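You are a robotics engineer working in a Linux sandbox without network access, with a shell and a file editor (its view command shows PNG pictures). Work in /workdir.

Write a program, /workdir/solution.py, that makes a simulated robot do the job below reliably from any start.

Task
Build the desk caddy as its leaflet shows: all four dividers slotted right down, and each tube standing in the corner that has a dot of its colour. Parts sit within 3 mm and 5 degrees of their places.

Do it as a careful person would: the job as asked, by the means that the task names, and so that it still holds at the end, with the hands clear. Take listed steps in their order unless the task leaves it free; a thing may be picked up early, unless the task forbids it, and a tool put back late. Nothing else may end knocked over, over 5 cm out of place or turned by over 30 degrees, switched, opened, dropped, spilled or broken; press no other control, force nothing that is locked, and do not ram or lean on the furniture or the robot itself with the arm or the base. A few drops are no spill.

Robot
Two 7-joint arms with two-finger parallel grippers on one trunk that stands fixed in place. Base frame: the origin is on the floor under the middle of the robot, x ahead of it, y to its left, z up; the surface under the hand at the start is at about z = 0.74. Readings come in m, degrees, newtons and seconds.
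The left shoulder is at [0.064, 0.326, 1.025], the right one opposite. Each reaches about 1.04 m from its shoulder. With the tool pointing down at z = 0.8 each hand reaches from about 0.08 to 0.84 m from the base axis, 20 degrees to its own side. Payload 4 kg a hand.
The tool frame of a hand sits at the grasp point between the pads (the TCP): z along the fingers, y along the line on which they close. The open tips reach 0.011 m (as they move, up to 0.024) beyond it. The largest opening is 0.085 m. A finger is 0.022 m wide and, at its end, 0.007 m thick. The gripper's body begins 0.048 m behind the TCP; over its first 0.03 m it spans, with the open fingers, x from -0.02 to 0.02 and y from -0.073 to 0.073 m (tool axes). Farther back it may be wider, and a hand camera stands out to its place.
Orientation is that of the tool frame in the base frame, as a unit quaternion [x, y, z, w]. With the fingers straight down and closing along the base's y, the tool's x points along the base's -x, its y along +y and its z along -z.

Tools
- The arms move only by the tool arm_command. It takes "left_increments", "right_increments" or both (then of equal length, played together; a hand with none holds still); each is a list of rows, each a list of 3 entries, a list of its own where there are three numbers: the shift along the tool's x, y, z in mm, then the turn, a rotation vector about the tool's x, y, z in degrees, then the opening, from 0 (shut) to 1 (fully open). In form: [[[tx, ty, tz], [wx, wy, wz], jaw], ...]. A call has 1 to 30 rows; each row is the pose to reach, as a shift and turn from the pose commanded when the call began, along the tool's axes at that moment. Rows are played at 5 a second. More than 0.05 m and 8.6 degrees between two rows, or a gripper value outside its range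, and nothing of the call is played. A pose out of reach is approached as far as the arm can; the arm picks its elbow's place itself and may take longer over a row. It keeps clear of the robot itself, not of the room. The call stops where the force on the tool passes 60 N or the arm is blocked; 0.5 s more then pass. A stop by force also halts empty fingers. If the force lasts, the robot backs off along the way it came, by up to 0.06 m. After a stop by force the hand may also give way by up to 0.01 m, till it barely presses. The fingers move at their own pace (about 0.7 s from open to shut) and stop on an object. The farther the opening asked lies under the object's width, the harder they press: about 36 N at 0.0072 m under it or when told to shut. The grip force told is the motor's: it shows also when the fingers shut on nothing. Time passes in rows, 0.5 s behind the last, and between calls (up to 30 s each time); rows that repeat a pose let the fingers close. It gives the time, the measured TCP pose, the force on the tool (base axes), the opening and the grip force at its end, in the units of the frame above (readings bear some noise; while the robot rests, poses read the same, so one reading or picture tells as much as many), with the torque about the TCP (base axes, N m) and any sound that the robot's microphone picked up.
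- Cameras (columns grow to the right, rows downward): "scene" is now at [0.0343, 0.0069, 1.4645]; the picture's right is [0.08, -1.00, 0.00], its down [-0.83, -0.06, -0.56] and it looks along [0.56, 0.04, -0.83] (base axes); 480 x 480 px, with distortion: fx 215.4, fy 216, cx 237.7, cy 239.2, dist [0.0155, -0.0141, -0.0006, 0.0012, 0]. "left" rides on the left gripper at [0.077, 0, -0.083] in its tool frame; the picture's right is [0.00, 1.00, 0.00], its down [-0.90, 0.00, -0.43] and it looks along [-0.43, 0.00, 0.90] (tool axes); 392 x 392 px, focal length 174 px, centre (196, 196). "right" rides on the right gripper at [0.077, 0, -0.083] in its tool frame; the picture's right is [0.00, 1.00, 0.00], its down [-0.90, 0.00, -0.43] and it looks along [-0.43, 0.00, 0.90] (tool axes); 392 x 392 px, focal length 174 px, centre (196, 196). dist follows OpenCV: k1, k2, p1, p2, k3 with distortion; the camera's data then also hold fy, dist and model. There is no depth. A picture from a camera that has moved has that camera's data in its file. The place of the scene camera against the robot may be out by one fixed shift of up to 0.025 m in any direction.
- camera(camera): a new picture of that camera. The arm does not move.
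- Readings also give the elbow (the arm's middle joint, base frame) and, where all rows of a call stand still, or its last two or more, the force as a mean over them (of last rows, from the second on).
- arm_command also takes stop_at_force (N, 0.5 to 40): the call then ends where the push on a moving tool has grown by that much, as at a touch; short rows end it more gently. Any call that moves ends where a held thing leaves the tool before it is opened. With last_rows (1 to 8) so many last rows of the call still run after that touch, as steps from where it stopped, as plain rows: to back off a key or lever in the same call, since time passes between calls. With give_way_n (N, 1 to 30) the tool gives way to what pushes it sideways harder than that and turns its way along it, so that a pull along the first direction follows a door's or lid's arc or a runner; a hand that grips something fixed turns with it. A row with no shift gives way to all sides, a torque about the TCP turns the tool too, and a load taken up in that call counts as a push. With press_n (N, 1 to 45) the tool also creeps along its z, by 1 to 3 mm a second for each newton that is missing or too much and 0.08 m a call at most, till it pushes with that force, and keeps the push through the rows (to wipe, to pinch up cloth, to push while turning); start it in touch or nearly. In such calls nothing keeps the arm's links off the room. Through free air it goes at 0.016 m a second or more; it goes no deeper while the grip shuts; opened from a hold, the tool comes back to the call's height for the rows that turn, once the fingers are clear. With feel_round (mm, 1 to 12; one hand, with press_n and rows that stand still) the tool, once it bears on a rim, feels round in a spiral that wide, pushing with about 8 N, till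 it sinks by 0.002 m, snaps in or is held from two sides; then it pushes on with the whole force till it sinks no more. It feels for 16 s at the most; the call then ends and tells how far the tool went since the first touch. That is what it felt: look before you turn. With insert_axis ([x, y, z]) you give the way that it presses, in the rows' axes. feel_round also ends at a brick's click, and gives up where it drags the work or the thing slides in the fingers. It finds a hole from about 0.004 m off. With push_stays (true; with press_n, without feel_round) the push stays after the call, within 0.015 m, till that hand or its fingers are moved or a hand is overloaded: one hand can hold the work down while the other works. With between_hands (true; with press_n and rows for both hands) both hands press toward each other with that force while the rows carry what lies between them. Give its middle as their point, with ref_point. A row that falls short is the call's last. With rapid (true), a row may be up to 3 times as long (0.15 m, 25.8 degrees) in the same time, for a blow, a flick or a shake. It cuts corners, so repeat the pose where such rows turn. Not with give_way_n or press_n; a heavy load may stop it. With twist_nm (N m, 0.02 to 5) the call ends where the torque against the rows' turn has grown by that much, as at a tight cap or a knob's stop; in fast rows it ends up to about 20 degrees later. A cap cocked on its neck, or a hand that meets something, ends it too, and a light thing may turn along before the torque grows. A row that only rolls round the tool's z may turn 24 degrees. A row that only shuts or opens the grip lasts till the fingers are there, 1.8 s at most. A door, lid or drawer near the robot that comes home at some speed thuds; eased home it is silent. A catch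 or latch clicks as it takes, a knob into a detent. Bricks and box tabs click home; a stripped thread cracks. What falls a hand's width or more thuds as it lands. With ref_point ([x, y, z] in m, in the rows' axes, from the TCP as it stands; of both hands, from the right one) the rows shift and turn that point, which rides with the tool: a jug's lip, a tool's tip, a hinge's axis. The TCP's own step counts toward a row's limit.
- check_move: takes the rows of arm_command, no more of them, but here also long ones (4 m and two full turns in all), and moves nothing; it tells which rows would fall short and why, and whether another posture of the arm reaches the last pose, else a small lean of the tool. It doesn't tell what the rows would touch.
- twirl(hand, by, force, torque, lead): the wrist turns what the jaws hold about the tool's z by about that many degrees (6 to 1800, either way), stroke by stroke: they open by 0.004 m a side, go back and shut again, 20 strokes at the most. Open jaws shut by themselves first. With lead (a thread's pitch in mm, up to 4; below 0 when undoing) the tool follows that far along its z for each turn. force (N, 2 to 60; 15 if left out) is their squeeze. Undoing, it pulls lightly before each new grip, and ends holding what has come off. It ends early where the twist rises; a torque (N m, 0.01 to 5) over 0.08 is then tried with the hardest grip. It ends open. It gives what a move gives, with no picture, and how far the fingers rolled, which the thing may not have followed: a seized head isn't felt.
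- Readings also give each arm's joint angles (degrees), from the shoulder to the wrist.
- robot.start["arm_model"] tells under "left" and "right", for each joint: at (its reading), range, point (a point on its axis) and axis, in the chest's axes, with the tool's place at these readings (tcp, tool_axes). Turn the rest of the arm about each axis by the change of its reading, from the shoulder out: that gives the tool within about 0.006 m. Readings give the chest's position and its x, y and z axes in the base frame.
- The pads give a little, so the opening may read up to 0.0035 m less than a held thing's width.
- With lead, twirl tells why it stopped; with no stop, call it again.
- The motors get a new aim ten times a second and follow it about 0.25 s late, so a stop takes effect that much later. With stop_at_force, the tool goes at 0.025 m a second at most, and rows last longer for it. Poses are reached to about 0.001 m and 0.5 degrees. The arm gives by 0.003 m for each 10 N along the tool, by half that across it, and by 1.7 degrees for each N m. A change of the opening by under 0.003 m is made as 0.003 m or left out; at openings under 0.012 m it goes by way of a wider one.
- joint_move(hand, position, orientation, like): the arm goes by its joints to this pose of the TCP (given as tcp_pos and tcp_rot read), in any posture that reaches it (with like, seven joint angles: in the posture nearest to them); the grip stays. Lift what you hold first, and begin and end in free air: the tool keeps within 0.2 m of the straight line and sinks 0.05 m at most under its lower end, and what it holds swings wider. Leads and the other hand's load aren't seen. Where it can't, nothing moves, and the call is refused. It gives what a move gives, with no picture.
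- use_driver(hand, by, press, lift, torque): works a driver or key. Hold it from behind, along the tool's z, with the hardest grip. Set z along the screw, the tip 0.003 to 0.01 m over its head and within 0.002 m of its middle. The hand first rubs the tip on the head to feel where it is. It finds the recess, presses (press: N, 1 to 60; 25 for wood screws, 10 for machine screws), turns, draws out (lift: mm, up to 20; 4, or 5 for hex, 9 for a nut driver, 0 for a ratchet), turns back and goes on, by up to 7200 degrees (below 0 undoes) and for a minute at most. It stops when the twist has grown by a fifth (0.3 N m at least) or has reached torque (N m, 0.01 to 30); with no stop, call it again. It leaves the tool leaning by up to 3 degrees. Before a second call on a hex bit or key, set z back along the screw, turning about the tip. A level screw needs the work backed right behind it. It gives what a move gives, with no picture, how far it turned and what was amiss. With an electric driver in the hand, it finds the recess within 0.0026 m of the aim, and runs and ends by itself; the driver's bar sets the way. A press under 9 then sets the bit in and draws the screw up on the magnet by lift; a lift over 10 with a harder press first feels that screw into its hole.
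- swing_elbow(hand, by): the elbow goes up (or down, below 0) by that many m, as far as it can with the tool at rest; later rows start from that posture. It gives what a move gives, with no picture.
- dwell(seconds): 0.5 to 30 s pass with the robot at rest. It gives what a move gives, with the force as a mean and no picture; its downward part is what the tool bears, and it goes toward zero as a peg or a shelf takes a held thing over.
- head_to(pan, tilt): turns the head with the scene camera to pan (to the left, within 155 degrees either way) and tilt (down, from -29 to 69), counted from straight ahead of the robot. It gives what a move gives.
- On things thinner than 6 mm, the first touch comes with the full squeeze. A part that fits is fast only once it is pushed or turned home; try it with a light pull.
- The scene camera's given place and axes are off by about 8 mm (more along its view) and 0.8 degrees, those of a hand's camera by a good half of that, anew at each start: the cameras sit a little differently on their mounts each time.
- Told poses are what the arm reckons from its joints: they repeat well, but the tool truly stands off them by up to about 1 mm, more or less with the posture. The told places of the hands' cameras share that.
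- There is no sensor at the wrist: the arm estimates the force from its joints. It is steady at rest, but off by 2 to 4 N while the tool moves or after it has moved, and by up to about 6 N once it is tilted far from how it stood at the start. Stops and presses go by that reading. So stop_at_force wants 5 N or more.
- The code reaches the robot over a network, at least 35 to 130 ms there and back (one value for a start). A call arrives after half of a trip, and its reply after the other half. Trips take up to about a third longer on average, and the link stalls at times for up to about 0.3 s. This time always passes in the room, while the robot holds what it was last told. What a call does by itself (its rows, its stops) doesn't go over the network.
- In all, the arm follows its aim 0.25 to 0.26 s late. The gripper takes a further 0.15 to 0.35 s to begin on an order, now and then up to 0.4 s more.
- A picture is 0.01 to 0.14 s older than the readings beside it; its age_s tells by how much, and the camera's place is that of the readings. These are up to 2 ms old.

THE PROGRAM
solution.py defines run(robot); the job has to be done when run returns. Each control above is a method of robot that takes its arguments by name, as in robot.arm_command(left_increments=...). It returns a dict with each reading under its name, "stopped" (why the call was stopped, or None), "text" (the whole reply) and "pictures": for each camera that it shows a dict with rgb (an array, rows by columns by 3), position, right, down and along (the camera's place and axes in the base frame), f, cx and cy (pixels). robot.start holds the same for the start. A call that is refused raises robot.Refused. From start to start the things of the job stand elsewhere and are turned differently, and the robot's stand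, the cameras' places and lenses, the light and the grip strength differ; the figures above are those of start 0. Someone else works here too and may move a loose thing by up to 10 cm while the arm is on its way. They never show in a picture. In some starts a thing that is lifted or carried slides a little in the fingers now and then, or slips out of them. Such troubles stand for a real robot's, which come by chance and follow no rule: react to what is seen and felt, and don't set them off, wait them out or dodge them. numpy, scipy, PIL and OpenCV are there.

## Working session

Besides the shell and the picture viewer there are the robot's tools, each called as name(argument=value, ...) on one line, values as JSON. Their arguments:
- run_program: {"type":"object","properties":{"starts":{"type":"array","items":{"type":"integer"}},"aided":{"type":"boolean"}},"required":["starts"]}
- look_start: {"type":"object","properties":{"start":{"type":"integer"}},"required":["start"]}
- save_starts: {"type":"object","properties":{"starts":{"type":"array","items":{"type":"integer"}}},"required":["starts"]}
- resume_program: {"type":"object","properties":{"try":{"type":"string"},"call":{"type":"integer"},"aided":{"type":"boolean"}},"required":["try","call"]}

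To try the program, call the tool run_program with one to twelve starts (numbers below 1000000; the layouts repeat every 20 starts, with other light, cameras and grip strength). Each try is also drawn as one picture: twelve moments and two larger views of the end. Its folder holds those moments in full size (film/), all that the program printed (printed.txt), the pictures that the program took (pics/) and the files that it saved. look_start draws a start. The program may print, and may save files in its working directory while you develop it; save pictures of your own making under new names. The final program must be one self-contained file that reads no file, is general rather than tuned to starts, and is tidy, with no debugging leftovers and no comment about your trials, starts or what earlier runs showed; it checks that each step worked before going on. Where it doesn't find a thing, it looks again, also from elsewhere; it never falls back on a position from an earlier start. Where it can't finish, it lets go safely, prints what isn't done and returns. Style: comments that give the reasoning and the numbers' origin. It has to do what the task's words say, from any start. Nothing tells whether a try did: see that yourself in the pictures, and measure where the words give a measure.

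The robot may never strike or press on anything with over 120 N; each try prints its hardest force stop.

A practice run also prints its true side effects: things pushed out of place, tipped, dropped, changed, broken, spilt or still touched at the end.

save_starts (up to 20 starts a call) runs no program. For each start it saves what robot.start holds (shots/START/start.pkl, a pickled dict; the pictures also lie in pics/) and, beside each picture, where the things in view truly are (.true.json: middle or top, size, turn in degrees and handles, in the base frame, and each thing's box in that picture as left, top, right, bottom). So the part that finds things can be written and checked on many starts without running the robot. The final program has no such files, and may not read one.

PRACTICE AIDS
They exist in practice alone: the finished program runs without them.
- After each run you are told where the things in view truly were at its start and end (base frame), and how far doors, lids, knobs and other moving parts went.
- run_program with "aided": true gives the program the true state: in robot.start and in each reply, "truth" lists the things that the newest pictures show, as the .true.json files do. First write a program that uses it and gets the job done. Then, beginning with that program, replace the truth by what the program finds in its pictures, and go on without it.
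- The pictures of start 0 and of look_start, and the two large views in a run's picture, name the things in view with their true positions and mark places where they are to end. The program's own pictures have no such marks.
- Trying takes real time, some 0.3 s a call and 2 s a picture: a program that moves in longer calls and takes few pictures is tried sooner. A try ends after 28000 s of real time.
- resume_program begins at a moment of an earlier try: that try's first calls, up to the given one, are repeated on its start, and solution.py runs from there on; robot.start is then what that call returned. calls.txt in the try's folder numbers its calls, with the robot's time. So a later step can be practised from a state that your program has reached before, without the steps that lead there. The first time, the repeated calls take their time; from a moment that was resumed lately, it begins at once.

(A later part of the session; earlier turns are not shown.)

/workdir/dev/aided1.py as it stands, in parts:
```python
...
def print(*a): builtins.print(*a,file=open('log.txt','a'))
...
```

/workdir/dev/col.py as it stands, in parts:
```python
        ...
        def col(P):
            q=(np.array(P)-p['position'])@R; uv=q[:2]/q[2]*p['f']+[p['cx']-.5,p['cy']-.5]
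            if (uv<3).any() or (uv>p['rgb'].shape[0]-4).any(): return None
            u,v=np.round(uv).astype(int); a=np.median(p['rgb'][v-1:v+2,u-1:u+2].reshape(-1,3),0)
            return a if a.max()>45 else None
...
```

View /tmp/a.png

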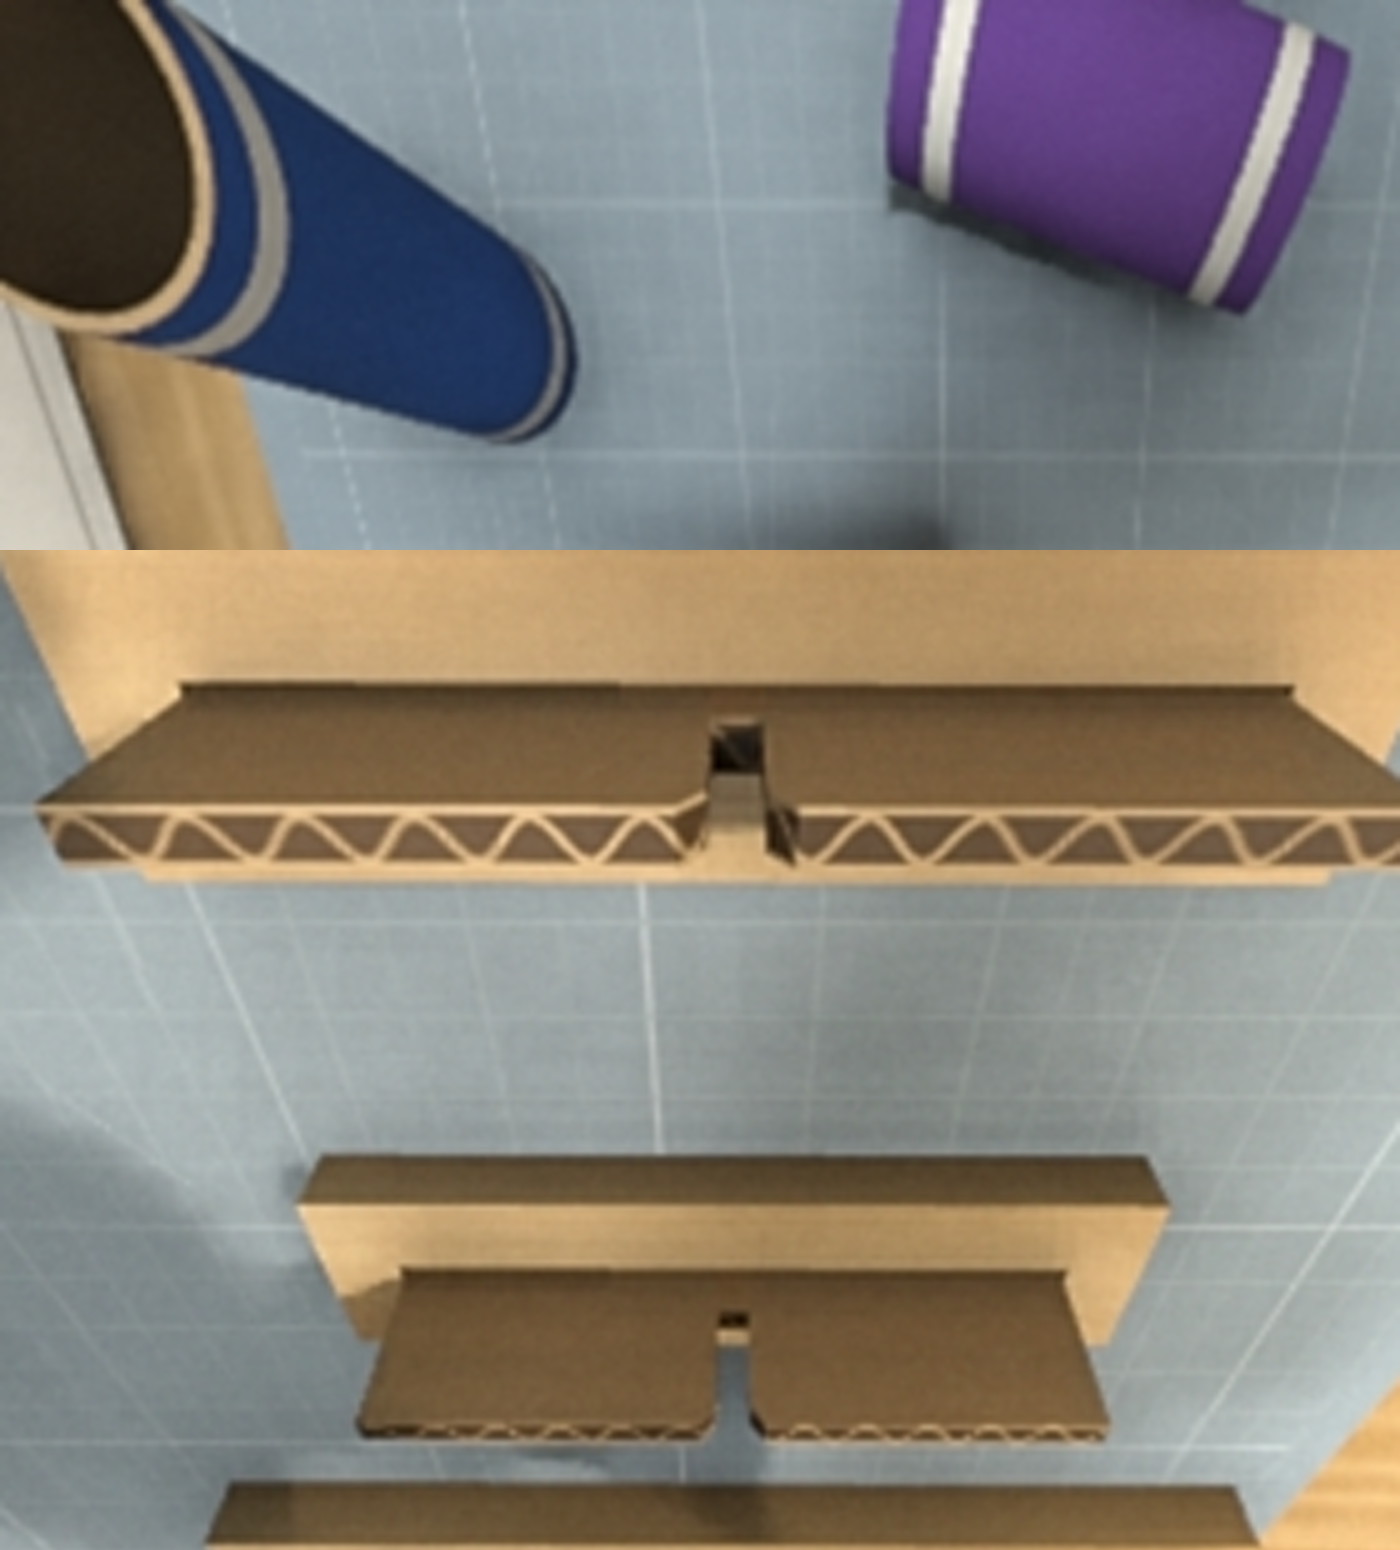

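```bash
mkdir -p /workdir/src && cd /workdir && cat > src/a_geometry.py <<'E'
"""Builds the desk caddy: three short dividers, the long one, then the tall and the short tubes.

Every thing is a known shape whose pose is fitted to the hand cameras' pictures. One hand carries
a part while the other's camera watches it over its place. Each step starts from what is seen, so
a part that was moved, or that slipped from the fingers, is found again and fetched where it lies.

Lengths are in metres and angles in degrees. Sizes of things were measured in close pictures.
"""
import functools
import itertools

import cv2
import numpy as np
from scipy.spatial.transform import Rotation

MM = 0.001
X, Y, Z = np.eye(3)
TABLE_Z = 0.74              # from the task
MAT_Z = TABLE_Z + 9 * MM    # the blue mat's top


class Setback(Exception):
    """A step did not work; the work goes on from a fresh look."""


# ---------------------------------------------------------------------------------------------
# Poses: 4 x 4 matrices that take a thing's own coordinates to the base frame.

def frame(position=(0, 0, 0), axes=np.eye(3)):
    pose = np.eye(4)
    pose[:3, :3], pose[:3, 3] = axes, position
    return pose


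def spin(axis, degrees):
    return frame(axes=cv2.Rodrigues(np.radians(degrees) * np.asarray(axis, float))[0])


def inverse(pose):
    return frame(-pose[:3, 3] @ pose[:3, :3], pose[:3, :3].T)


def moved(pose, points):
    """The points under one pose, or under each of an array of poses."""
    return points @ np.swapaxes(pose[..., :3, :3], -1, -2) + pose[..., None, :3, 3]


def nudged(pose, step):
    """The pose shifted by step[:3] and turned by step[3:], both in its own axes."""
    return pose @ frame(step[:3]) @ spin(step[3:], 1)


def rotation_between(a, b):
    """The rotation vector, in a's axes, that turns pose a into pose b."""
    return Rotation.from_matrix(a[:3, :3].T @ b[:3, :3]).as_rotvec(degrees=True)


def unit(vector):
    return vector / np.maximum(np.linalg.norm(vector, axis=-1, keepdims=True), 1e-12)


def angle(a, b):
    return np.degrees(np.arccos(np.clip(unit(a) @ unit(b), -1, 1)))


def bearing(vector):
    return np.degrees(np.arctan2(vector[1], vector[0]))


def wrapped(degrees):
    return (degrees + 180) % 360 - 180


def tipping(a, b):
    """The shortest turn that takes direction a to direction b."""
    return spin(unit(np.cross(a, b)), angle(a, b))


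def pointing_down(heading, lean=0):
    """Tool axes with the camera toward `heading`; a positive lean tips the wrist that way too."""
    return spin(Z, heading) @ spin(Y, lean) @ spin(X, 180)


def spread(shift, turn):
    """How unsure a pose is: mm along and degrees about its own axes (one number for all three)."""
    return np.r_[np.broadcast_to(shift, 3) * MM, np.broadcast_to(turn, 3)]


def pose_grid(xs, ys, zs, turns):
    """All combinations of these coordinates and turns, as an array of poses."""
    places = np.array(list(itertools.product(xs, ys, zs)))
    poses = np.tile(np.float32(turns), (len(places), 1, 1))
    poses[:, :3, 3] = np.repeat(places, len(turns), axis=0)
    return poses


def trace(corners, step):
    """Evenly spaced points round a closed polygon, and its direction at each."""
    points, along = [], []
    for a, b in zip(corners, np.roll(corners, -1, axis=0)):
        count = max(1, round(np.linalg.norm(b - a) / step))
        points += [a + (b - a) * (k + 0.5) / count for k in range(count)]
        along += [unit(b - a)] * count
    return np.array(points), np.array(along)


def rectangle(half_x, half_y, z, step):
    """Points and directions anticlockwise round a level rectangle."""
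    signs = np.array([(1, -1), (1, 1), (-1, 1), (-1, -1)])
    return trace(np.c_[signs * (half_x, half_y), np.full(4, z)], step)


# ---------------------------------------------------------------------------------------------
# Things. Each has boxes (what it fills), skin (points on its surface), edges (what a picture of
# it is fitted to) and probes (points whose colour tells that it is there).

def box(x, y, z):
    """A box from three ranges in mm; a single number h stands for -h to h."""
    return np.array([(-r, r) if np.isscalar(r) else sorted(r) for r in (x, y, z)]).T * MM


class Thing:
    def __init__(self, name, boxes):
        self.name, self.boxes, self.pose = name, np.array(boxes), None

    @property
    def place(self):
        return self.pose[:3, 3]

    @functools.cached_property
    def corners(self):
        return np.array([c for low, high in self.boxes for c in itertools.product(*zip(low, high))])

    @functools.cached_property
    def skin(self):
        # Points 6 mm apart: the thinnest part of the hand, a 7 mm finger, can't pass between them.
        points = []
        for low, high in self.boxes:
            ticks = [np.linspace(a, b, 2 + int((b - a) / (6 * MM))) for a, b in zip(low, high)]
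            grid = np.stack(np.meshgrid(*ticks), -1).reshape(-1, 3)
            points.append(grid[((grid == low) | (grid == high)).any(1)])
        return np.concatenate(points)

    def depth_of(self, points):
        """How far these points (own frame) lie outside the thing; negative inside."""
        outside = np.maximum(self.boxes[:, None, 0] - points, points - self.boxes[:, None, 1])
        distance = np.linalg.norm(np.maximum(outside, 0), axis=2) + np.minimum(outside.max(2), 0)
        return distance.min(0)

    def edges(self, eye):
        """Groups of (colour on the thing's side, points, direction along, direction outward)."""
        raise NotImplementedError


class Mat(Thing):
    """The blue mat, 340 x 760 mm; its frame is the middle of its top."""

    def __init__(self):
        super().__init__("mat", [box(170, 380, (-9, 0))])
        self.probes = [(rectangle(162 * MM, 372 * MM, 0, 0.06)[0], "grey", 1),
                       (rectangle(178 * MM, 388 * MM, -9 * MM, 0.06)[0], "card", 1)]


class Leaflet(Thing):
    """The front of the leaflet's stand; its frame is the middle of its foot, z up the sheet."""
    SLOPE = spin(Y, 20)

    def __init__(self):
        super().__init__("leaflet", [box((0, 4), 210, (0, 282))])
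        margin = [(0, y, 6) for y in range(-200, 201, 40)]
        margin += [(0, y, z) for y in (-204, 204) for z in (30, 60, 90, 120, 150)]
        table = [(-10, y, 0) for y in range(-200, 201, 40)]
        table += [(x, y, 0) for y in (-222, 222) for x in (0, 10, 20)]
        self.probes = [(np.array(margin) * MM, "grey", 1),
                       (moved(inverse(self.SLOPE), np.array(table) * MM), "card", 1)]


class Rack(Thing):
    """A slotted block fixed on the mat, 8 mm longer at each end than the divider it holds."""

    def __init__(self, card):
        self.half = card.length / 2 + 8 * MM, 11 * MM
        super().__init__("rack", [box(self.half[0] / MM, 11, (0, 16))])
        top = rectangle(self.half[0] - 4 * MM, 7 * MM, 16 * MM, self.half[0] / 4)[0]
        around = rectangle(self.half[0] + 9 * MM, 24 * MM, 0, 20 * MM)[0]
        self.probes = [(top, "card", 1), (around, "grey", 1)]

    def edges(self, eye):
        points, along = rectangle(*self.half, 16 * MM, 4 * MM)
        return [("card", points, along, np.cross(along, Z))]


class Shell(Thing):
    """The pink tray; its frame is the middle of its underside, y along its length."""
    HALF = np.array([50.9, 99.4]) * MM
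    WALL, RIM, FLOOR = 4.3 * MM, 46 * MM, 3.5 * MM
    SLOT_PITCH = 48.4 * MM
    CORNER = np.array([24.2, 72.6]) * MM    # middle of a corner cell, and of its dot

    def __init__(self):
        boxes = [box(47, 95, (0, 3.5))]
        for s in (-1, 1):
            boxes += [box((s * 46.7, s * 50.7), 99.2, (0, 46)), box(50.7, (s * 95.2, s * 99.2), (0, 46)),
                      box(5, (s * 92.2, s * 95.2), (0, 46))]
            boxes += [box((s * 43.7, s * 46.7), (y - 5, y + 5), (0, 46)) for y in (-48.4, 0, 48.4)]
        super().__init__("shell", boxes)
        wall = self.HALF - self.WALL / 2
        self.probes = [(rectangle(*wall, 42 * MM, 0.04)[0], "pink", 1),
                       (rectangle(*wall, 12 * MM, 0.06)[0], "pink", 0.5),
                       (rectangle(*(wall + 10 * MM), self.RIM, 0.06)[0], "pink", -0.3),
                       (rectangle(*(wall + 45 * MM), 0, 0.08)[0], "grey", 0.5),
                       (rectangle(10 * MM, 40 * MM, 20 * MM, 0.04)[0], "card", 0.5)]

    def edges(self, eye):
        groups = []
        for half, side in ((self.HALF, 1), (self.HALF - self.WALL, -1)):
            points, along = rectangle(*half, self.RIM, 5 * MM)
            groups.append(("rim", points, along, side * np.cross(along, Z)))
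        return groups


class Card(Thing):
    """A divider; its frame is its middle, x along it, z up and y through it."""
    THICKNESS, WING = 3.2 * MM, 41 * MM     # the wings stand as high as the short dividers

    def __init__(self, name, long):
        self.long = long
        if long:
            self.length, self.height = 189 * MM, 112 * MM
            boxes = [box(94.5, 1.6, (-56, -15)), box(47, 1.6, (-15, 56))]
            half = [(0, -35), (2.3, -35), (2.3, -56), (46.1, -56), (46.1, -35), (50.7, -35),
                    (50.7, -56), (94.5, -56), (94.5, -15), (47, -15), (47, 42), (43, 52), (33, 56)]
            holes = [[(0, 39), (22, 39), (29, 33), (29, 25), (22, 19), (0, 19)]]
        else:
            self.length, self.height = 92 * MM, 41 * MM
            boxes = [box(46, 1.6, 20.5)]
            half = [(46, -20.5), (46, 20.5), (4.5, 20.5), (2.3, 16), (2.3, -0.5)]
            holes = []
        super().__init__(name, boxes)
        # Only the right half is listed above; the left one mirrors it.
        loops = [np.array([(x, 0, z) for x, z in side] + [(-x, 0, z) for x, z in side[::-1] if x])
                 for side in [half] + holes]
        loops = [loop[np.any(loop != np.roll(loop, 1, axis=0), axis=1)] * MM for loop in loops]
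        self.outline, self.along = map(np.concatenate, zip(*(trace(p, 3 * MM) for p in loops)))
        self.outward = np.cross(Y, self.along)

    def edges(self, eye):
        # Where the cut edge faces the eye, the silhouette runs along the far face.
        facing = np.sign(((eye - self.outline) * self.outward).sum(1))
        face = -facing * np.sign(eye[1]) * self.THICKNESS / 2
        return [("card", self.outline + face[:, None] * Y, self.along, self.outward)]


class Tube(Thing):
    """A paper tube; its frame is its middle, z along it. Both ends are alike."""
    RADIUS, BORE = 21 * MM, 19 * MM
    BAND = 8 * MM, 13 * MM      # a white band lies this far from each end

    def __init__(self, colour, height):
        self.colour, self.height = colour, height
        steps = np.radians([20, 45, 70])
        super().__init__(colour + " tube", [box(22 * np.cos(a), 22 * np.sin(a), height / MM / 2)
                                            for a in steps])
        # Any point near the axis shows the tube's colour from the side, whichever side that is.
        axis = [(x, y, z * height) for x, y in ((14 * MM, 0), (-14 * MM, 0), (0, 14 * MM), (0, -14 * MM))
                for z in (-0.28, 0, 0.28)]
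        around = [p for z in (-0.25, 0.25) for p in self.ring(np.arange(0, 360, 60), z * height, 30 * MM)]
        ends = [(0, 0, s * (height / 2 + 14 * MM)) for s in (-1, 1)]
        self.probes = [(np.array(axis), colour, 1), (np.array(around + ends), colour, -0.6)]

    @staticmethod
    def ring(degrees, z, radius):
        turns = np.radians(degrees)
        return np.c_[radius * np.cos(turns), radius * np.sin(turns), np.full(len(turns), z)]

    @functools.cached_property
    def skin(self):
        levels = np.linspace(-self.height / 2, self.height / 2, 2 + int(self.height / (6 * MM)))
        return np.concatenate([self.ring(np.arange(0, 360, 15), z, self.RADIUS) for z in levels])

    def edges(self, eye):
        def arc(colour, degrees, z, radius, outward):
            radial = self.ring(degrees, 0, 1)
            out = outward[0] * radial + outward[1] * Z
            return colour, self.ring(degrees, z, radius), np.cross(Z, radial), out

        # The side that is seen lies within `seen` degrees of the eye's bearing.
        toward = bearing(eye)
        seen = np.degrees(np.arccos(min(1, self.RADIUS / np.hypot(eye[0], eye[1]))))
        near = toward + np.linspace(-0.8, 0.8, 9) * seen
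        groups = []
        for end in (-1, 1):
            z = end * self.height / 2
            if seen > 30:
                groups += [arc(self.colour, near, z - end * inset, self.RADIUS, (0, end * side))
                           for inset, side in ((0, 1), (self.BAND[0], -1), (self.BAND[1], 1))]
            if end * (eye[2] - z) > 0.4 * np.linalg.norm(eye - z * Z):
                groups.append(arc("light", np.arange(0, 360, 15), z, self.BORE, (-1, 0)))
        if seen > 30:
            levels = np.arange(-self.height / 2 + 16 * MM, self.height / 2 - 15 * MM, 4 * MM)
            for side in (-1, 1):
                radial = self.ring(np.full(len(levels), toward + side * seen), 0, 1)
                groups.append((self.colour, radial * self.RADIUS + levels[:, None] * Z,
                               np.tile(Z, (len(levels), 1)), radial))
        return groups


def tip_reach(width):
    """How far the fingertips stand beyond the TCP: 24 mm shut, 11 mm open, on a 57 mm link."""
    link = 57.15 * MM
    return 24.3 * MM - link + np.sqrt(link ** 2 - (width / 2 - 5.1 * MM) ** 2)


@functools.lru_cache(None)
def hand_shape(width_mm):
    """The gripper, its camera and the wrist in the tool frame, at this opening."""
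    pad, tip = width_mm / 2, tip_reach(width_mm * MM) / MM
    boxes = [box(20, 62 + width_mm / 8, (-100, -48)),   # linkage: 73 mm to each side when open
             box(39, 44, (-160, -66)),                  # motor
             box((55, 95), 18, (-112, -76)),            # camera
             box((30, 90), 48, (-200, -135)),           # the wrist's own camera bar
             box(48, 48, (-350, -140))]                 # wrist
    for s in (-1, 1):
        boxes += [box(11, (s * pad, s * (pad + 7.5)), (tip - 19, tip)),
                  box(12, (s * pad, s * (pad + 14)), (tip - 37, tip - 19)),
                  box(19.5, (s * (pad + 1), s * (pad + 32)), (-48, tip - 37))]
    return Thing("hand", boxes)
E
cat > src/b_vision.py <<'E'


# ---------------------------------------------------------------------------------------------
# Pictures, and fitting things to them.

# Colours as (log R/G, log B/G), which shade leaves alone; a camera's cast moves them by some 0.05.
# "card" is also the table's wood, "grey" the mat and white paper.
COLOURS = {"blue": (-0.42, 0.50), "green": (-0.55, -0.66), "purple": (0.40, 0.63),
           "yellow": (0.21, -1.20), "pink": (0.44, 0.08), "card": (0.23, -0.42), "grey": (-0.03, 0.0)}


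def sampled(image, pixels):
    """The image between its pixels, at an array (..., n, 2) of places."""
    flat = np.float32(pixels).reshape(-1, pixels.shape[-2], 2)
    parts = [cv2.remap(image, flat[k:k + 30000], None, cv2.INTER_LINEAR, borderMode=cv2.BORDER_REPLICATE)
             for k in range(0, len(flat), 30000)]   # remap takes under 32768 rows
    return np.concatenate(parts).reshape(pixels.shape[:-1] + image.shape[2:])


def first_hits(eye, rays, solids):
    """How far each ray (unit length) goes before it enters one of the (thing, pose) solids."""
    nearest = np.full(len(rays), np.inf, np.float32)
    for thing, pose in solids:
        start = (eye - pose[:3, 3]) @ pose[:3, :3]
        slope = np.float32(1 / (rays @ pose[:3, :3] + 1e-9)).T
        for low, high in np.float32(thing.boxes - start):
            a, b = low[:, None] * slope, high[:, None] * slope
            enter, leave = np.minimum(a, b).max(0), np.maximum(a, b).min(0)
            nearest = np.where((enter > 0) & (enter < leave), np.minimum(nearest, enter), nearest)
    return nearest


class View:
    """A picture, where it was taken from, and the hands as they stood then."""

    def __init__(self, picture, hands, arm=None):
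        self.rgb = np.float32(picture["rgb"])
        self.told = frame(picture["position"],
                          np.column_stack([picture[k] for k in ("right", "down", "along")]))
        self.focal = np.array([picture["f"], picture.get("fy", picture["f"])])
        self.middle = np.array([picture["cx"], picture["cy"]]) - 0.5    # as an array index
        self.size = np.array(self.rgb.shape[1::-1])
        self.hands, self.arm = hands, arm
        self.anchor = np.eye(4)     # a correction for this one picture
        self.maps = {}

    @property
    def pose(self):
        return self.anchor @ self.told @ (self.arm.mount if self.arm else np.eye(4))

    def pixels(self, points):
        """Points in the camera's frame as pixels. Only the scene camera's lens distorts, by
        under a pixel on the table, and that camera serves for rough places alone."""
        return points[..., :2] / np.maximum(points[..., 2:], MM) * self.focal + self.middle

    def rays(self, pixels):
        slopes = (pixels - self.middle) / self.focal
        return unit(np.c_[slopes, np.ones(len(slopes))]) @ self.pose[:3, :3].T

    def shows(self, pixels, border=3):
        return ((pixels > border) & (pixels < self.size - 1 - border)).all(-1)

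    def hides(self, points, solids):
        """Which points (base frame) lie behind a hand or a solid; 2 mm allow for touching."""
        eye = self.pose[:3, 3]
        distance = np.linalg.norm(points - eye, axis=1)
        return first_hits(eye, unit(points - eye), self.hands + solids) < distance - 2 * MM

    def depth_map(self, solids):
        """The distance to the nearest hand or solid, for every second pixel."""
        grid = np.stack(np.meshgrid(*(np.arange(0, n, 2) for n in self.size)), -1)
        depth = first_hits(self.pose[:3, 3], self.rays(grid.reshape(-1, 2)), self.hands + solids)
        return depth.reshape(grid.shape[:2])

    def likeness(self, colour):
        """An image that is about 1 higher on this colour than off it."""
        if not self.maps:
            log = np.log(cv2.GaussianBlur(self.rgb, (0, 0), 0.6) + 6)
            chroma = np.dstack([log[..., 0] - log[..., 1], log[..., 2] - log[..., 1]])
            distance = np.array([np.linalg.norm(chroma - np.float32(c), axis=2) for c in COLOURS.values()])
            for k, name in enumerate(COLOURS):
                other = np.delete(distance, k, 0).min(0)
                self.maps[name] = np.clip(2 * other / (other + distance[k]) - 0.5, 0, 1)
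            self.maps["light"] = 2 * log.mean(2)
            # The rim is both brighter than the walls and redder than the mat.
            self.maps["rim"] = self.rgb @ np.float32([1, -0.7, 0.2]) / 30
        return self.maps[colour]

    def find_edges(self, thing, pose, reach, solids):
        """Looks across each visible edge point, `reach` pixels each way, for the edge in the
        picture. Gives the points, where the edge is, its normal, and 0 to 1 for how clear it is."""
        to_camera = inverse(self.pose) @ pose
        groups = thing.edges(inverse(to_camera)[:3, 3])
        if not groups:
            return None
        colours = np.concatenate([[group[0]] * len(group[1]) for group in groups])
        points, along, outward = (np.concatenate([group[k] for group in groups]) for k in (1, 2, 3))
        local = moved(to_camera, points)
        pixels = self.pixels(local)
        tangent = self.pixels(moved(to_camera, points + along * MM)) - pixels
        normal = unit(tangent[:, ::-1] * (1, -1))
        across = ((self.pixels(moved(to_camera, points + outward * MM)) - pixels) * normal).sum(1)
        normal *= np.sign(across)[:, None]
        # An edge seen end-on, or a face seen edge-on, has no sides to tell apart.
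        scale = MM * self.focal[0] / np.maximum(local[:, 2], MM)
        keep = (np.linalg.norm(tangent, axis=1) > 0.25 * scale) & (np.abs(across) > 0.12 * scale)
        keep &= self.shows(pixels) & ~self.hides(moved(pose, points), solids)
        if not keep.any():
            return None
        colours, points, pixels, normal = colours[keep], points[keep], pixels[keep], normal[keep]

        offsets = np.arange(-reach - 2, reach + 2.1, 0.5)
        line = pixels[:, None] + offsets[:, None] * normal[:, None]
        beside = 1.2 * (normal[:, ::-1] * (1, -1))[:, None]
        rgb = sum(sampled(self.rgb, line + k * beside) for k in (-1, 0, 1)) / 3
        like = np.empty(line.shape[:2])
        for colour in set(colours):
            like[colours == colour] = sampled(self.likeness(colour), line[colours == colour])
        # Card also meets card, so there a change of shade alone counts for half.
        gate = like[:, :-4] - np.where(colours == "card", 0.5, 1)[:, None] * like[:, 4:]
        change = np.linalg.norm(rgb[:, 3:-1] - rgb[:, 1:-3], axis=2)
        offsets = offsets[2:-2]
        contrast = change / (0.12 * rgb[:, 2:-2].max(2) + 5)
        peaks = (change[:, 1:-1] >= change[:, :-2]) & (change[:, 1:-1] >= change[:, 2:])
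        merit = (peaks * (np.tanh(contrast) * np.clip(gate, 0, 1))[:, 1:-1])
        best = np.argmax(merit * np.exp(-0.5 * (offsets[1:-1] / reach) ** 2), axis=1)
        rows = np.arange(len(best))
        before, top, after = (change[rows, best + k] for k in range(3))
        vertex = 0.5 * (after - before) / np.maximum(2 * top - before - after, 1e-6)
        found = offsets[best + 1] + 0.5 * np.clip(vertex, -0.5, 0.5)
        return points, pixels + found[:, None] * normal, normal, np.clip(merit[rows, best] / 0.35, 0, 1)


class Fit:
    """A pose fitted to the edges in some views.

    `unsure` holds the pose to its first guess (see spread; 0 fixes a direction). With
    `mount_unsure`, the camera's seat on its hand is fitted too. `support` is the share of the
    visible outline that the pictures bear out, `seen` the number of visible outline points.
    """

    def __init__(self, thing, guess, views, solids, unsure, reaches=(5, 3, 2, 1.5),
                 mount_unsure=np.zeros(6)):
        sigma = np.r_[unsure, mount_unsure]
        free = np.flatnonzero(sigma)
        state = np.zeros(12)
        self.pose, self.mount, self.support, self.seen = guess, np.eye(4), 0, 0

        def misses(state, marks):
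            pose, mount = nudged(guess, state[:6]), inverse(nudged(np.eye(4), state[6:]))
            return np.concatenate([
                ((view.pixels(moved(mount @ to_view @ pose, points)) - found) * normal).sum(1)
                for view, to_view, (points, found, normal, _) in marks])

        for reach in reaches:
            marks = []
            for view in views:
                # Moving the thing against the camera stands in for moving the camera.
                shown = view.pose @ inverse(self.mount) @ inverse(view.pose) @ self.pose
                edges = view.find_edges(thing, shown, reach, solids)
                if edges:
                    marks.append((view, inverse(view.pose), edges))
            if not marks:
                self.support = self.seen = 0
                return
            clear = np.concatenate([edges[3] for _, _, edges in marks])
            miss = misses(state, marks)
            slopes = np.column_stack([(misses(state + 0.01 * sigma * np.eye(12)[k], marks) - miss) / 0.01
                                      for k in free])
            step = np.zeros(len(free))
            for _ in range(6):
                # Cauchy weights shed wrong edges. Neighbouring points err alike, so each counts
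                # as if it were good to a pixel only.
                weight = clear / (1 + ((miss + slopes @ step) / (0.3 * reach)) ** 2)
                normal = slopes.T @ (weight[:, None] * slopes) + np.eye(len(free))
                step = -np.linalg.solve(normal, slopes.T @ (weight * miss) + state[free] / sigma[free])
            state[free] += step * sigma[free]
            self.pose, self.mount = nudged(guess, state[:6]), nudged(np.eye(4), state[6:])
            self.agree = clear * (np.abs(miss + slopes @ step) < 1)
            self.support, self.seen = self.agree.mean(), len(clear)


class ColourSearch:
    """Finds a thing roughly, by how well its probes land on their colours in the views."""

    def __init__(self, thing, views, solids):
        self.points = np.float32(np.concatenate([points for points, _, _ in thing.probes]))
        self.thing = thing
        self.views = [(view, view.depth_map(solids)) for view in views]

    def scores(self, poses):
        if len(poses) > 20000:
            return np.concatenate([self.scores(poses[k:k + 20000]) for k in range(0, len(poses), 20000)])
        gained = np.zeros((len(self.thing.probes), len(poses)))
        counted = np.zeros_like(gained)
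        for view, depth in self.views:
            local = moved(np.float32(inverse(view.pose) @ poses), self.points)
            pixels = view.pixels(local)
            column, row = np.int32(np.clip(pixels, 0, view.size - 1)).transpose(2, 0, 1)
            visible = view.shows(pixels) & (np.linalg.norm(local, axis=2) < depth[row // 2, column // 2])
            start = 0
            for k, (points, colour, _) in enumerate(self.thing.probes):
                part = np.s_[:, start:start + len(points)]
                gained[k] += (view.likeness(colour)[row[part], column[part]] * visible[part]).mean(1)
                counted[k] += visible[part].mean(1)
                start += len(points)
        # Half a view of nothing is added, so that a pose that is hardly in sight can't win.
        weights = np.array([weight for _, _, weight in self.thing.probes])
        return weights @ (gained / (counted + 0.5)) / weights[weights > 0].sum()

    def polished(self, pose, unsure, free_turn=False):
        """Climbs the score from this pose by shrinking random steps (base axes)."""
        random = np.random.default_rng(0)
        for scale in (1, 1, 0.7, 0.5, 0.35, 0.25, 0.15):
            steps = random.normal(size=(250, 6)) * unsure * scale
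            poses = np.tile(pose, (len(steps), 1, 1))
            poses[1:, :3, :3] = Rotation.from_rotvec(steps[1:, 3:], degrees=True).as_matrix() @ pose[:3, :3]
            poses[1:, :3, 3] += steps[1:, :3]
            scores = self.scores(poses)
            pose = poses[np.argmax(scores)]
        return pose, scores.max()

    def best(self, poses, unsure, count=1, apart=0.03):
        """The `count` best (pose, score) among these poses, polished and `apart` from each other."""
        scores, found = self.scores(poses), []
        while len(found) < count and scores.max() > -np.inf:
            pose = np.float64(poses[np.argmax(scores)])
            scores[np.linalg.norm(poses[:, :3, 3] - pose[:3, 3], axis=1) < apart] = -np.inf
            found.append(self.polished(pose, unsure))
        return sorted(found, key=lambda entry: -entry[1])
E
cat > dev/t1.py <<'E'
import sys,pickle,time,json,numpy as np,cv2
exec(open('src/a_geometry.py').read()+open('src/b_vision.py').read())
np.set_printoptions(precision=2,suppress=True,linewidth=200)
class A: mount=np.eye(4)
def hands(r): return [(hand_shape(round(r[n+'_grip_width']*1000)),frame(r[n+'_tcp_pos'],Rotation.from_quat(r[n+'_tcp_rot']).as_matrix())) for n in('left','right')]
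CAM=frame((0.077,0,-0.083),np.array([[0,1,0],[-0.9023,0,-0.4312],[-0.4312,0,0.9023]]).T)
def load(f,c='left',arm=None,w=85):
    p=pickle.load(open(f,'rb'))['pictures'][c]; v=View(p,[],arm); v.hands=[(hand_shape(w),v.told@inverse(CAM))]; return v
def draw(view,items,solids=(),sc=3,marks=True):
    im=cv2.resize(view.rgb.clip(0,255).astype(np.uint8),None,fx=sc,fy=sc,interpolation=cv2.INTER_CUBIC)
    for th,pose in items:
        try: e=view.find_edges(th,pose,1.5,[s for s in solids if s[0] is not th])
        except NotImplementedError:
            for p in view.pixels(moved(inverse(view.pose)@pose,th.corners)): cv2.circle(im,tuple(int(x) for x in np.clip((p+.5)*sc,-9999,9999)),2,(0,255,255),-1)
            continue
        if not e: continue
        px=view.pixels(moved(inverse(view.pose)@pose,e[0]))
        for p,f,c in zip(px,e[1],e[3]):
            ok=c>0.5 and np.linalg.norm(p-f)<1
            cv2.circle(im,tuple(int(x) for x in (p+.5)*sc),1,(0,255,0) if ok else (255,0,0),-1)
    return im[...,::-1]
def show(p): return np.r_[p[:3,3]*1000,Rotation.from_matrix(p[:3,:3]).as_rotvec(degrees=True)]
E
cat > dev/t2.py <<'E'
exec(open('dev/t1.py').read())
sh=Shell(); mat=Mat(); lf=Leaflet()
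for i in range(0,20):
    s=pickle.load(open(f'shots/{i}/start.pkl','rb')); H=hands(s)
    T={t['name']:t for c in('scene','left','right') for t in json.load(open(f'shots/{i}/pics/000_{c}.true.json'))['things']}
    V=[View(s['pictures'][c],H) for c in('scene','left','right')]
    t=time.time()
    p,sc=ColourSearch(sh,V[:1],[]).best(pose_grid(np.arange(.25,.85,.012),np.arange(-.5,.5,.012),[MAT_Z],[spin(Z,a) for a in range(-90,90,12)]),spread((6,6,0),(0,0,5)))[0]
    o=[i,show(p)[[0,1,5]]-np.r_[T['caddy shell']['centre'][:2],0]*1000,round(sc,2)]
    m,sc=ColourSearch(mat,V,[]).best(pose_grid(p[0,3]+np.arange(-.15,.15,.01),p[1,3]+np.arange(-.3,.3,.01),[MAT_Z],[spin(Z,a) for a in range(-30,31,3)]),spread((6,6,0),(0,0,1)))[0]
    o+=[show(m)[[0,1,5]]-np.r_[T['desk caddy project board']['centre'][:2],0]*1000,round(sc,2)]
    l,sc=ColourSearch(lf,V,[]).best(pose_grid(m[0,3]+np.arange(.15,.4,.008),m[1,3]+np.arange(-.3,.3,.01),[TABLE_Z],[spin(Z,a)@lf.SLOPE for a in range(-30,31,3)]),spread((5,5,0),(0,0,2)))[0]
    if 'desk caddy leaflet' in T:
        t_=T['desk caddy leaflet']; yaw=t_['yaw']+90; c=np.array(t_['centre'])-spin(Z,yaw)[:3,0]*0.0965
        o+=[np.r_[(l[:2,3]-c[:2])*1000,bearing(l[:3,1])-90-yaw],round(sc,2)]
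    print(*o,round(time.time()-t,1))
E
python3 dev/t2.py
```

```text
0 [-11.58   1.88   3.23] 0.51 [-2.57  8.85 -0.63] 0.6 3.7
1 [ 29.38 -15.5    1.27] 0.55 [16.24  2.86  0.59] 0.59 [21.78  9.2  -1.32] 0.53 3.8
2 [32.1   0.46  0.03] 0.56 [-0.7  -7.85 -0.73] 0.54 [-1.35 -1.66 -0.53] 0.6 3.7
3 [-9.9  -2.58  0.8 ] 0.59 [ 2.53  4.01 -0.77] 0.62 [ 8.76 -0.86  0.2 ] 0.68 3.9
4 [ 6.04 -2.87  0.65] 0.6 [ 8.42  4.57 -0.29] 0.67 [13.89 -0.49  0.37] 0.8 3.7
5 [ 7.82 -8.73 -1.18] 0.6 [ 0.27 -0.24 -0.02] 0.67 [  9.5  -10.36  -0.91] 0.63 3.8
6 [  9.82 -12.37   1.09] 0.6 [ 3.42 -1.79 -0.25] 0.66 [10.06 -4.79  0.29] 0.67 3.3
7 [-3.1   9.27  1.88] 0.61 [ 4.05  0.27 -0.07] 0.7 3.0
8 [ 10.68 -15.21   2.4 ] 0.58 [ 1.33 -1.5   0.17] 0.63 [ 14.69 -14.92   0.02] 0.66 3.3
9 [-0.62 -4.21 -0.91] 0.55 [6.79 0.99 0.01] 0.66 [10.58  0.44 -0.17] 0.76 3.9
10 [  5.95 -10.01   0.77] 0.56 [ 3.46  0.75 -0.03] 0.63 3.8
11 [22.03  4.95 -1.03] 0.56 [-0.84 -3.66  0.21] 0.59 3.9
12 [ -0.51 -13.12  -0.68] 0.56 [ 2.79  4.97 -0.33] 0.65 3.7
13 [ 3.1  -4.97  0.04] 0.59 [ 2.28  6.39 -0.05] 0.61 [ 7.9  -0.18  0.31] 0.78 3.0
14 [ 5.   -1.2  -0.41] 0.57 [7.24 1.27 0.32] 0.66 [ 4.95 -0.06 -0.  ] 0.67 3.0
15 [-12.06  -8.47  -0.59] 0.57 [-3.22  8.42  0.2 ] 0.63 3.0
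16 [-16.03  -6.99  -0.32] 0.6 [ 9.04 -0.96  0.04] 0.61 [16.88 -2.02 -0.05] 0.64 3.0
17 [ -5.67 -10.53   0.36] 0.55 [  0.6  -13.29   0.35] 0.64 [14.61  4.06 -4.94] 0.61 3.1
18 [9.47 7.13 2.11] 0.6 [-2.33  1.07  0.02] 0.59 2.9
19 [ 9.9  -1.8   2.52] 0.53 [6.05 0.84 0.55] 0.62 [ 7.47 -4.24  0.83] 0.7 3.1
```

```bash
cd /workdir && cat > dev/t3.py <<'E'
exec(open('dev/t1.py').read())
arm=A(); sh=Shell()
V=[load(f'runs/003_start4/{n}.pkl',arm=arm) for n in ['leaf0','shell0','shell1','shell2','shell3']]
t=time.time()
p,sc=ColourSearch(sh,V,[]).polished(frame((0.47,-0.04,MAT_Z)),spread((10,10,0),(0,0,3))); print(show(p),sc)
f=Fit(sh,p,V,[],spread((10,10,0.3),(0.05,0.05,3)),(9,7,5,3,2,1.5,1.5),spread(5,0.6)); print(show(f.pose),show(f.mount),f.support,f.seen,time.time()-t)
arm.mount=f.mount; sh.pose=f.pose
for v in V:
    g=Fit(sh,sh.pose,[v],[],spread((3,3,0.3),(0,0,1))); print(show(g.pose),g.support,g.seen)
D=[load(f'runs/003_start4/div{n}.pkl',arm=arm) for n in range(5)]
items=[]
for long,n in((True,1),(False,3)):
    c=Card('c',long); r=Rack(c); t=time.time()
    S=[(a,b) for a,b in items if isinstance(a,Rack)]
    for p,sc in ColourSearch(r,D,[(sh,sh.pose)]).best(pose_grid(np.arange(.25,.58,.005),np.arange(-.4,.32,.01),[MAT_Z],[spin(Z,a) for a in range(0,180,6)]),spread((3,3,0),(0,0,2)),n+2,0.04):
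        f=Fit(r,p,D,[],spread((4,4,0.3),(0,0,2))); 
        g=Fit(c,f.pose@frame((0,0,c.height/2)),D,[(r,f.pose)],spread((2,2,1),(3,1,1)))
        print(show(p),round(sc,2),show(f.pose),round(f.support,2),show(g.pose),round(g.support,2),g.seen)
        if g.support>0.5: items+=[(Rack(c),f.pose),(Card('c',long),g.pose)]
    print(time.time()-t)
TV=[load('runs/003_start4/tubes0.pkl',arm=arm),V[0],V[1]]
for col,h in(('blue',.11),('yellow',.11),('green',.08),('purple',.08)):
    tb=Tube(col,h); t=time.time()
    poses=np.concatenate([pose_grid(np.arange(.25,.7,.01),np.arange(-.6,.3,.01),[MAT_Z+h/2],[np.eye(4)]),pose_grid(np.arange(.25,.7,.015),np.arange(-.6,.3,.015),[.765],[spin(Z,a)@spin(Y,90) for a in range(0,180,20)])])
    for p,sc in ColourSearch(tb,TV,[]).best(poses,spread(4,5),2):
        f=Fit(tb,p,TV,[],spread(5,(6,6,0)),(7,5,3,2,1.5)); print(col,show(p),round(sc,2),show(f.pose),round(f.support,2),f.seen,round(time.time()-t,1))
        if f.support>0.5: items.append((tb,f.pose))
items.append((sh,sh.pose))
cv2.imwrite('/tmp/a.png',np.vstack([np.hstack([draw(v,items,items,2.4) for v in W]) for W in ([D[1],D[2]],[D[3],TV[0]])]))
pickle.dump((arm.mount,[(type(a).__name__,b) for a,b in items]),open('/tmp/fit4.pkl','wb'))
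E
python3 dev/t3.py; grep -o '"name": "[a-z ]*", "centre": [^]]*]' shots/4/pics/000_scene.true.json
```

```text
[457.13 -51.94 749.     0.     0.    -0.87] 0.7400133438377113
[453.32 -54.95 749.     0.01  -0.     0.29] [-1.19 -3.14 -1.95  0.37  0.41 -0.28] 0.9494056057226561 1043 0.8947501182556152
[453.39 -54.97 748.96   0.01  -0.     0.37] 1.0 234
[453.15 -55.   748.94   0.01  -0.     0.25] 0.8732233719577627 234
[453.41 -54.91 749.01   0.01  -0.     0.27] 0.9288661588269619 201
[453.31 -54.99 748.9    0.01  -0.     0.27] 1.0 234
[453.33 -54.75 749.04   0.01  -0.     0.3 ] 0.9063014003502301 163
[538.14 207.67 749.     0.     0.    90.47] 0.7 [536.21 208.09 748.74   0.     0.    90.4 ] 0.68 [536.61 206.44 804.83  -1.53  -0.54  89.77] 0.5 746
[404.83 163.16 749.     0.     0.    89.59] 0.7 [402.19 159.52 748.89   0.     0.    90.11] 0.28 [402.79 157.61 804.26  -0.64   1.19  90.09] 0.22 759
[403.75 243.34 749.     0.     0.    90.9 ] 0.7 [402.01 246.55 748.87   0.     0.    90.13] 0.31 [402.5  247.23 803.9    2.39   0.41  90.81] 0.25 711
6.370268106460571
[404.66 202.37 749.     0.     0.    90.72] 0.83 [402.11 202.6  748.88   0.     0.    90.13] 0.51 [402.28 204.87 769.59  -0.73  -0.35  90.11] 0.71 304
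[343.93 203.09 749.     0.     0.    90.53] 0.83 [342.71 202.95 748.97   0.     0.    90.21] 0.54 [342.74 204.47 768.43  -0.24  -0.43  90.12] 0.92 187
[466.21 202.76 749.     0.     0.    89.53] 0.74 [469.69 202.91 748.74   0.     0.    90.21] 0.4 [462.52 205.07 769.23   0.47   0.78  89.82] 0.75 363
[440.14  -4.76 749.     0.     0.   133.62] 0.73 [441.2   -5.65 749.02   0.     0.   135.99] 0.12 [442.52  -4.81 769.57   0.54   0.63 136.07] 0.14 167
[479.3   -2.83 749.     0.     0.    66.72] 0.71 [482.85  -3.96 749.02   0.     0.    67.  ] 0.13 [483.72  -2.32 769.2   -0.06   0.02  67.07] 0.15 182
4.744388103485107
"name": "short divider", "centre": [0.462, 0.204, 0.769]
"name": "short divider", "centre": [0.402, 0.204, 0.769]
"name": "short divider", "centre": [0.342, 0.204, 0.769]
"name": "long handle divider", "centre": [0.535, 0.204, 0.805]
"name": "blue paper tube", "centre": [0.52, -0.23, 0.804]
"name": "yellow paper tube", "centre": [0.555, -0.377, 0.804]
"name": "green paper tube", "centre": [0.405, -0.428, 0.789]
"name": "purple paper tube", "centre": [0.415, -0.273, 0.789]
"name": "caddy shell", "centre": [0.452, -0.056, 0.772]
"name": "desk caddy project board", "centre": [0.412, -0.056, 0.752]
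"name": "desk caddy leaflet", "centre": [0.727, -0.118, 0.873]
"name": "cardboard base", "centre": [0.57, 0.44, 0.745]Traceback (most recent call last):
  File "/workdir/dev/t3.py", line 21, in <module>
    TV=[load('runs/003_start4/tubes0.pkl',arm=arm),V[0],V[1]]
        ~~~~^^^^^^^^^^^^^^^^^^^^^^^^^^^^^^^^^^^^^^
  File "<string>", line 8, in load
KeyError: 'left'
```

View /tmp/a.png

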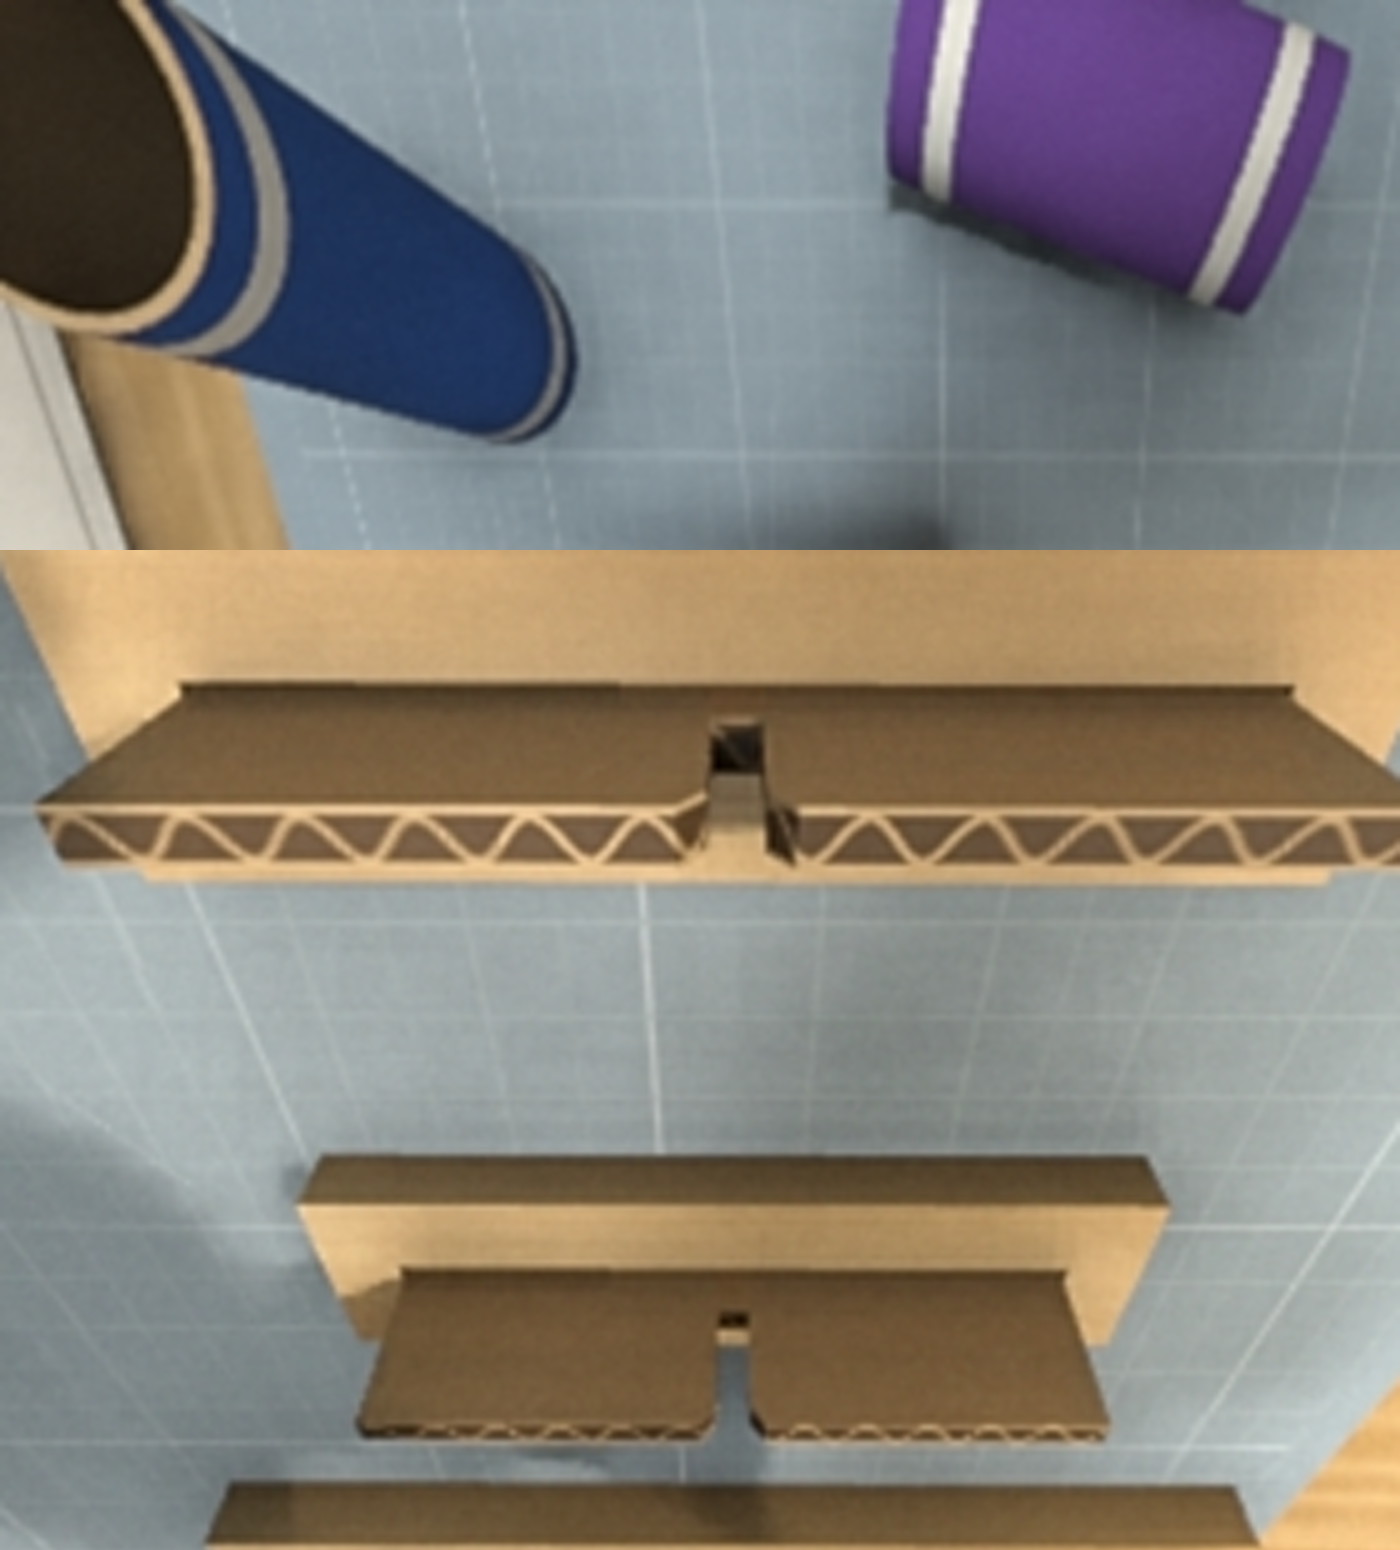

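```bash
cd /workdir && cat > dev/t4.py <<'E'
exec(open('dev/t1.py').read())
arm=A(); arm.mount=nudged(np.eye(4),np.r_[np.array([-1.19,-3.14,-1.95])*MM,.37,.41,-.28])
D=[load(f'runs/003_start4/div{n}.pkl',arm=arm) for n in range(5)]
def rect(v,T,u,w,res=0.00025,grid=0.01):
    U,W=np.meshgrid(np.arange(-u,u,res),np.arange(w,-w,-res))
    P=np.stack([U,np.zeros_like(U),W],-1)
    px=v.pixels(moved(inverse(v.pose)@T,P.reshape(-1,3))).reshape(*U.shape,2)
    a=cv2.remap(v.rgb,np.float32(px),None,cv2.INTER_CUBIC).clip(0,255).astype(np.uint8)
    k=int(round(grid/res)); a[::k,::4]=255; a[::4,::k]=255
    return a
T=frame((0.5366,0.2052,0.805))@spin(Z,90.2)@spin(X,-2)
a=np.hstack([rect(D[2],T@frame((0,1.6*MM,0)),.11,.07),rect(D[1],T@frame((0,1.6*MM,0)),.11,.07)])
T=frame((0.4026,0.205,0.7695))@spin(Z,90.2)
T2=frame((0.3427,0.2047,0.765))@spin(Z,90.2)@spin(X,-90)
b=np.hstack([rect(D[2],T@frame((0,1.6*MM,0)),.11,.03),rect(D[0],T2,.11,.03)])
v=load('runs/005_start4/a2.pkl',arm=arm); T2=frame((0.5360,0.205,0.765))@spin(Z,90.2)@spin(X,-90)
v2=load('runs/005_start4/a1.pkl',arm=arm); T3=frame((0.4026,0.205,0.765))@spin(Z,90.2)@spin(X,-90)
c=np.hstack([rect(v,T2,.11,.03),rect(v2,T3,.11,.03)])
cv2.imwrite('/tmp/a.png',np.vstack([a,b,c])[...,::-1])
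i=cv2.imread('runs/005_start4/a3.png'); cv2.imwrite('/tmp/b.png',cv2.resize(i[165:330,110:290],None,fx=7,fy=7,interpolation=cv2.INTER_CUBIC))
E
python3 dev/t4.py
```

```text
(no output)
```

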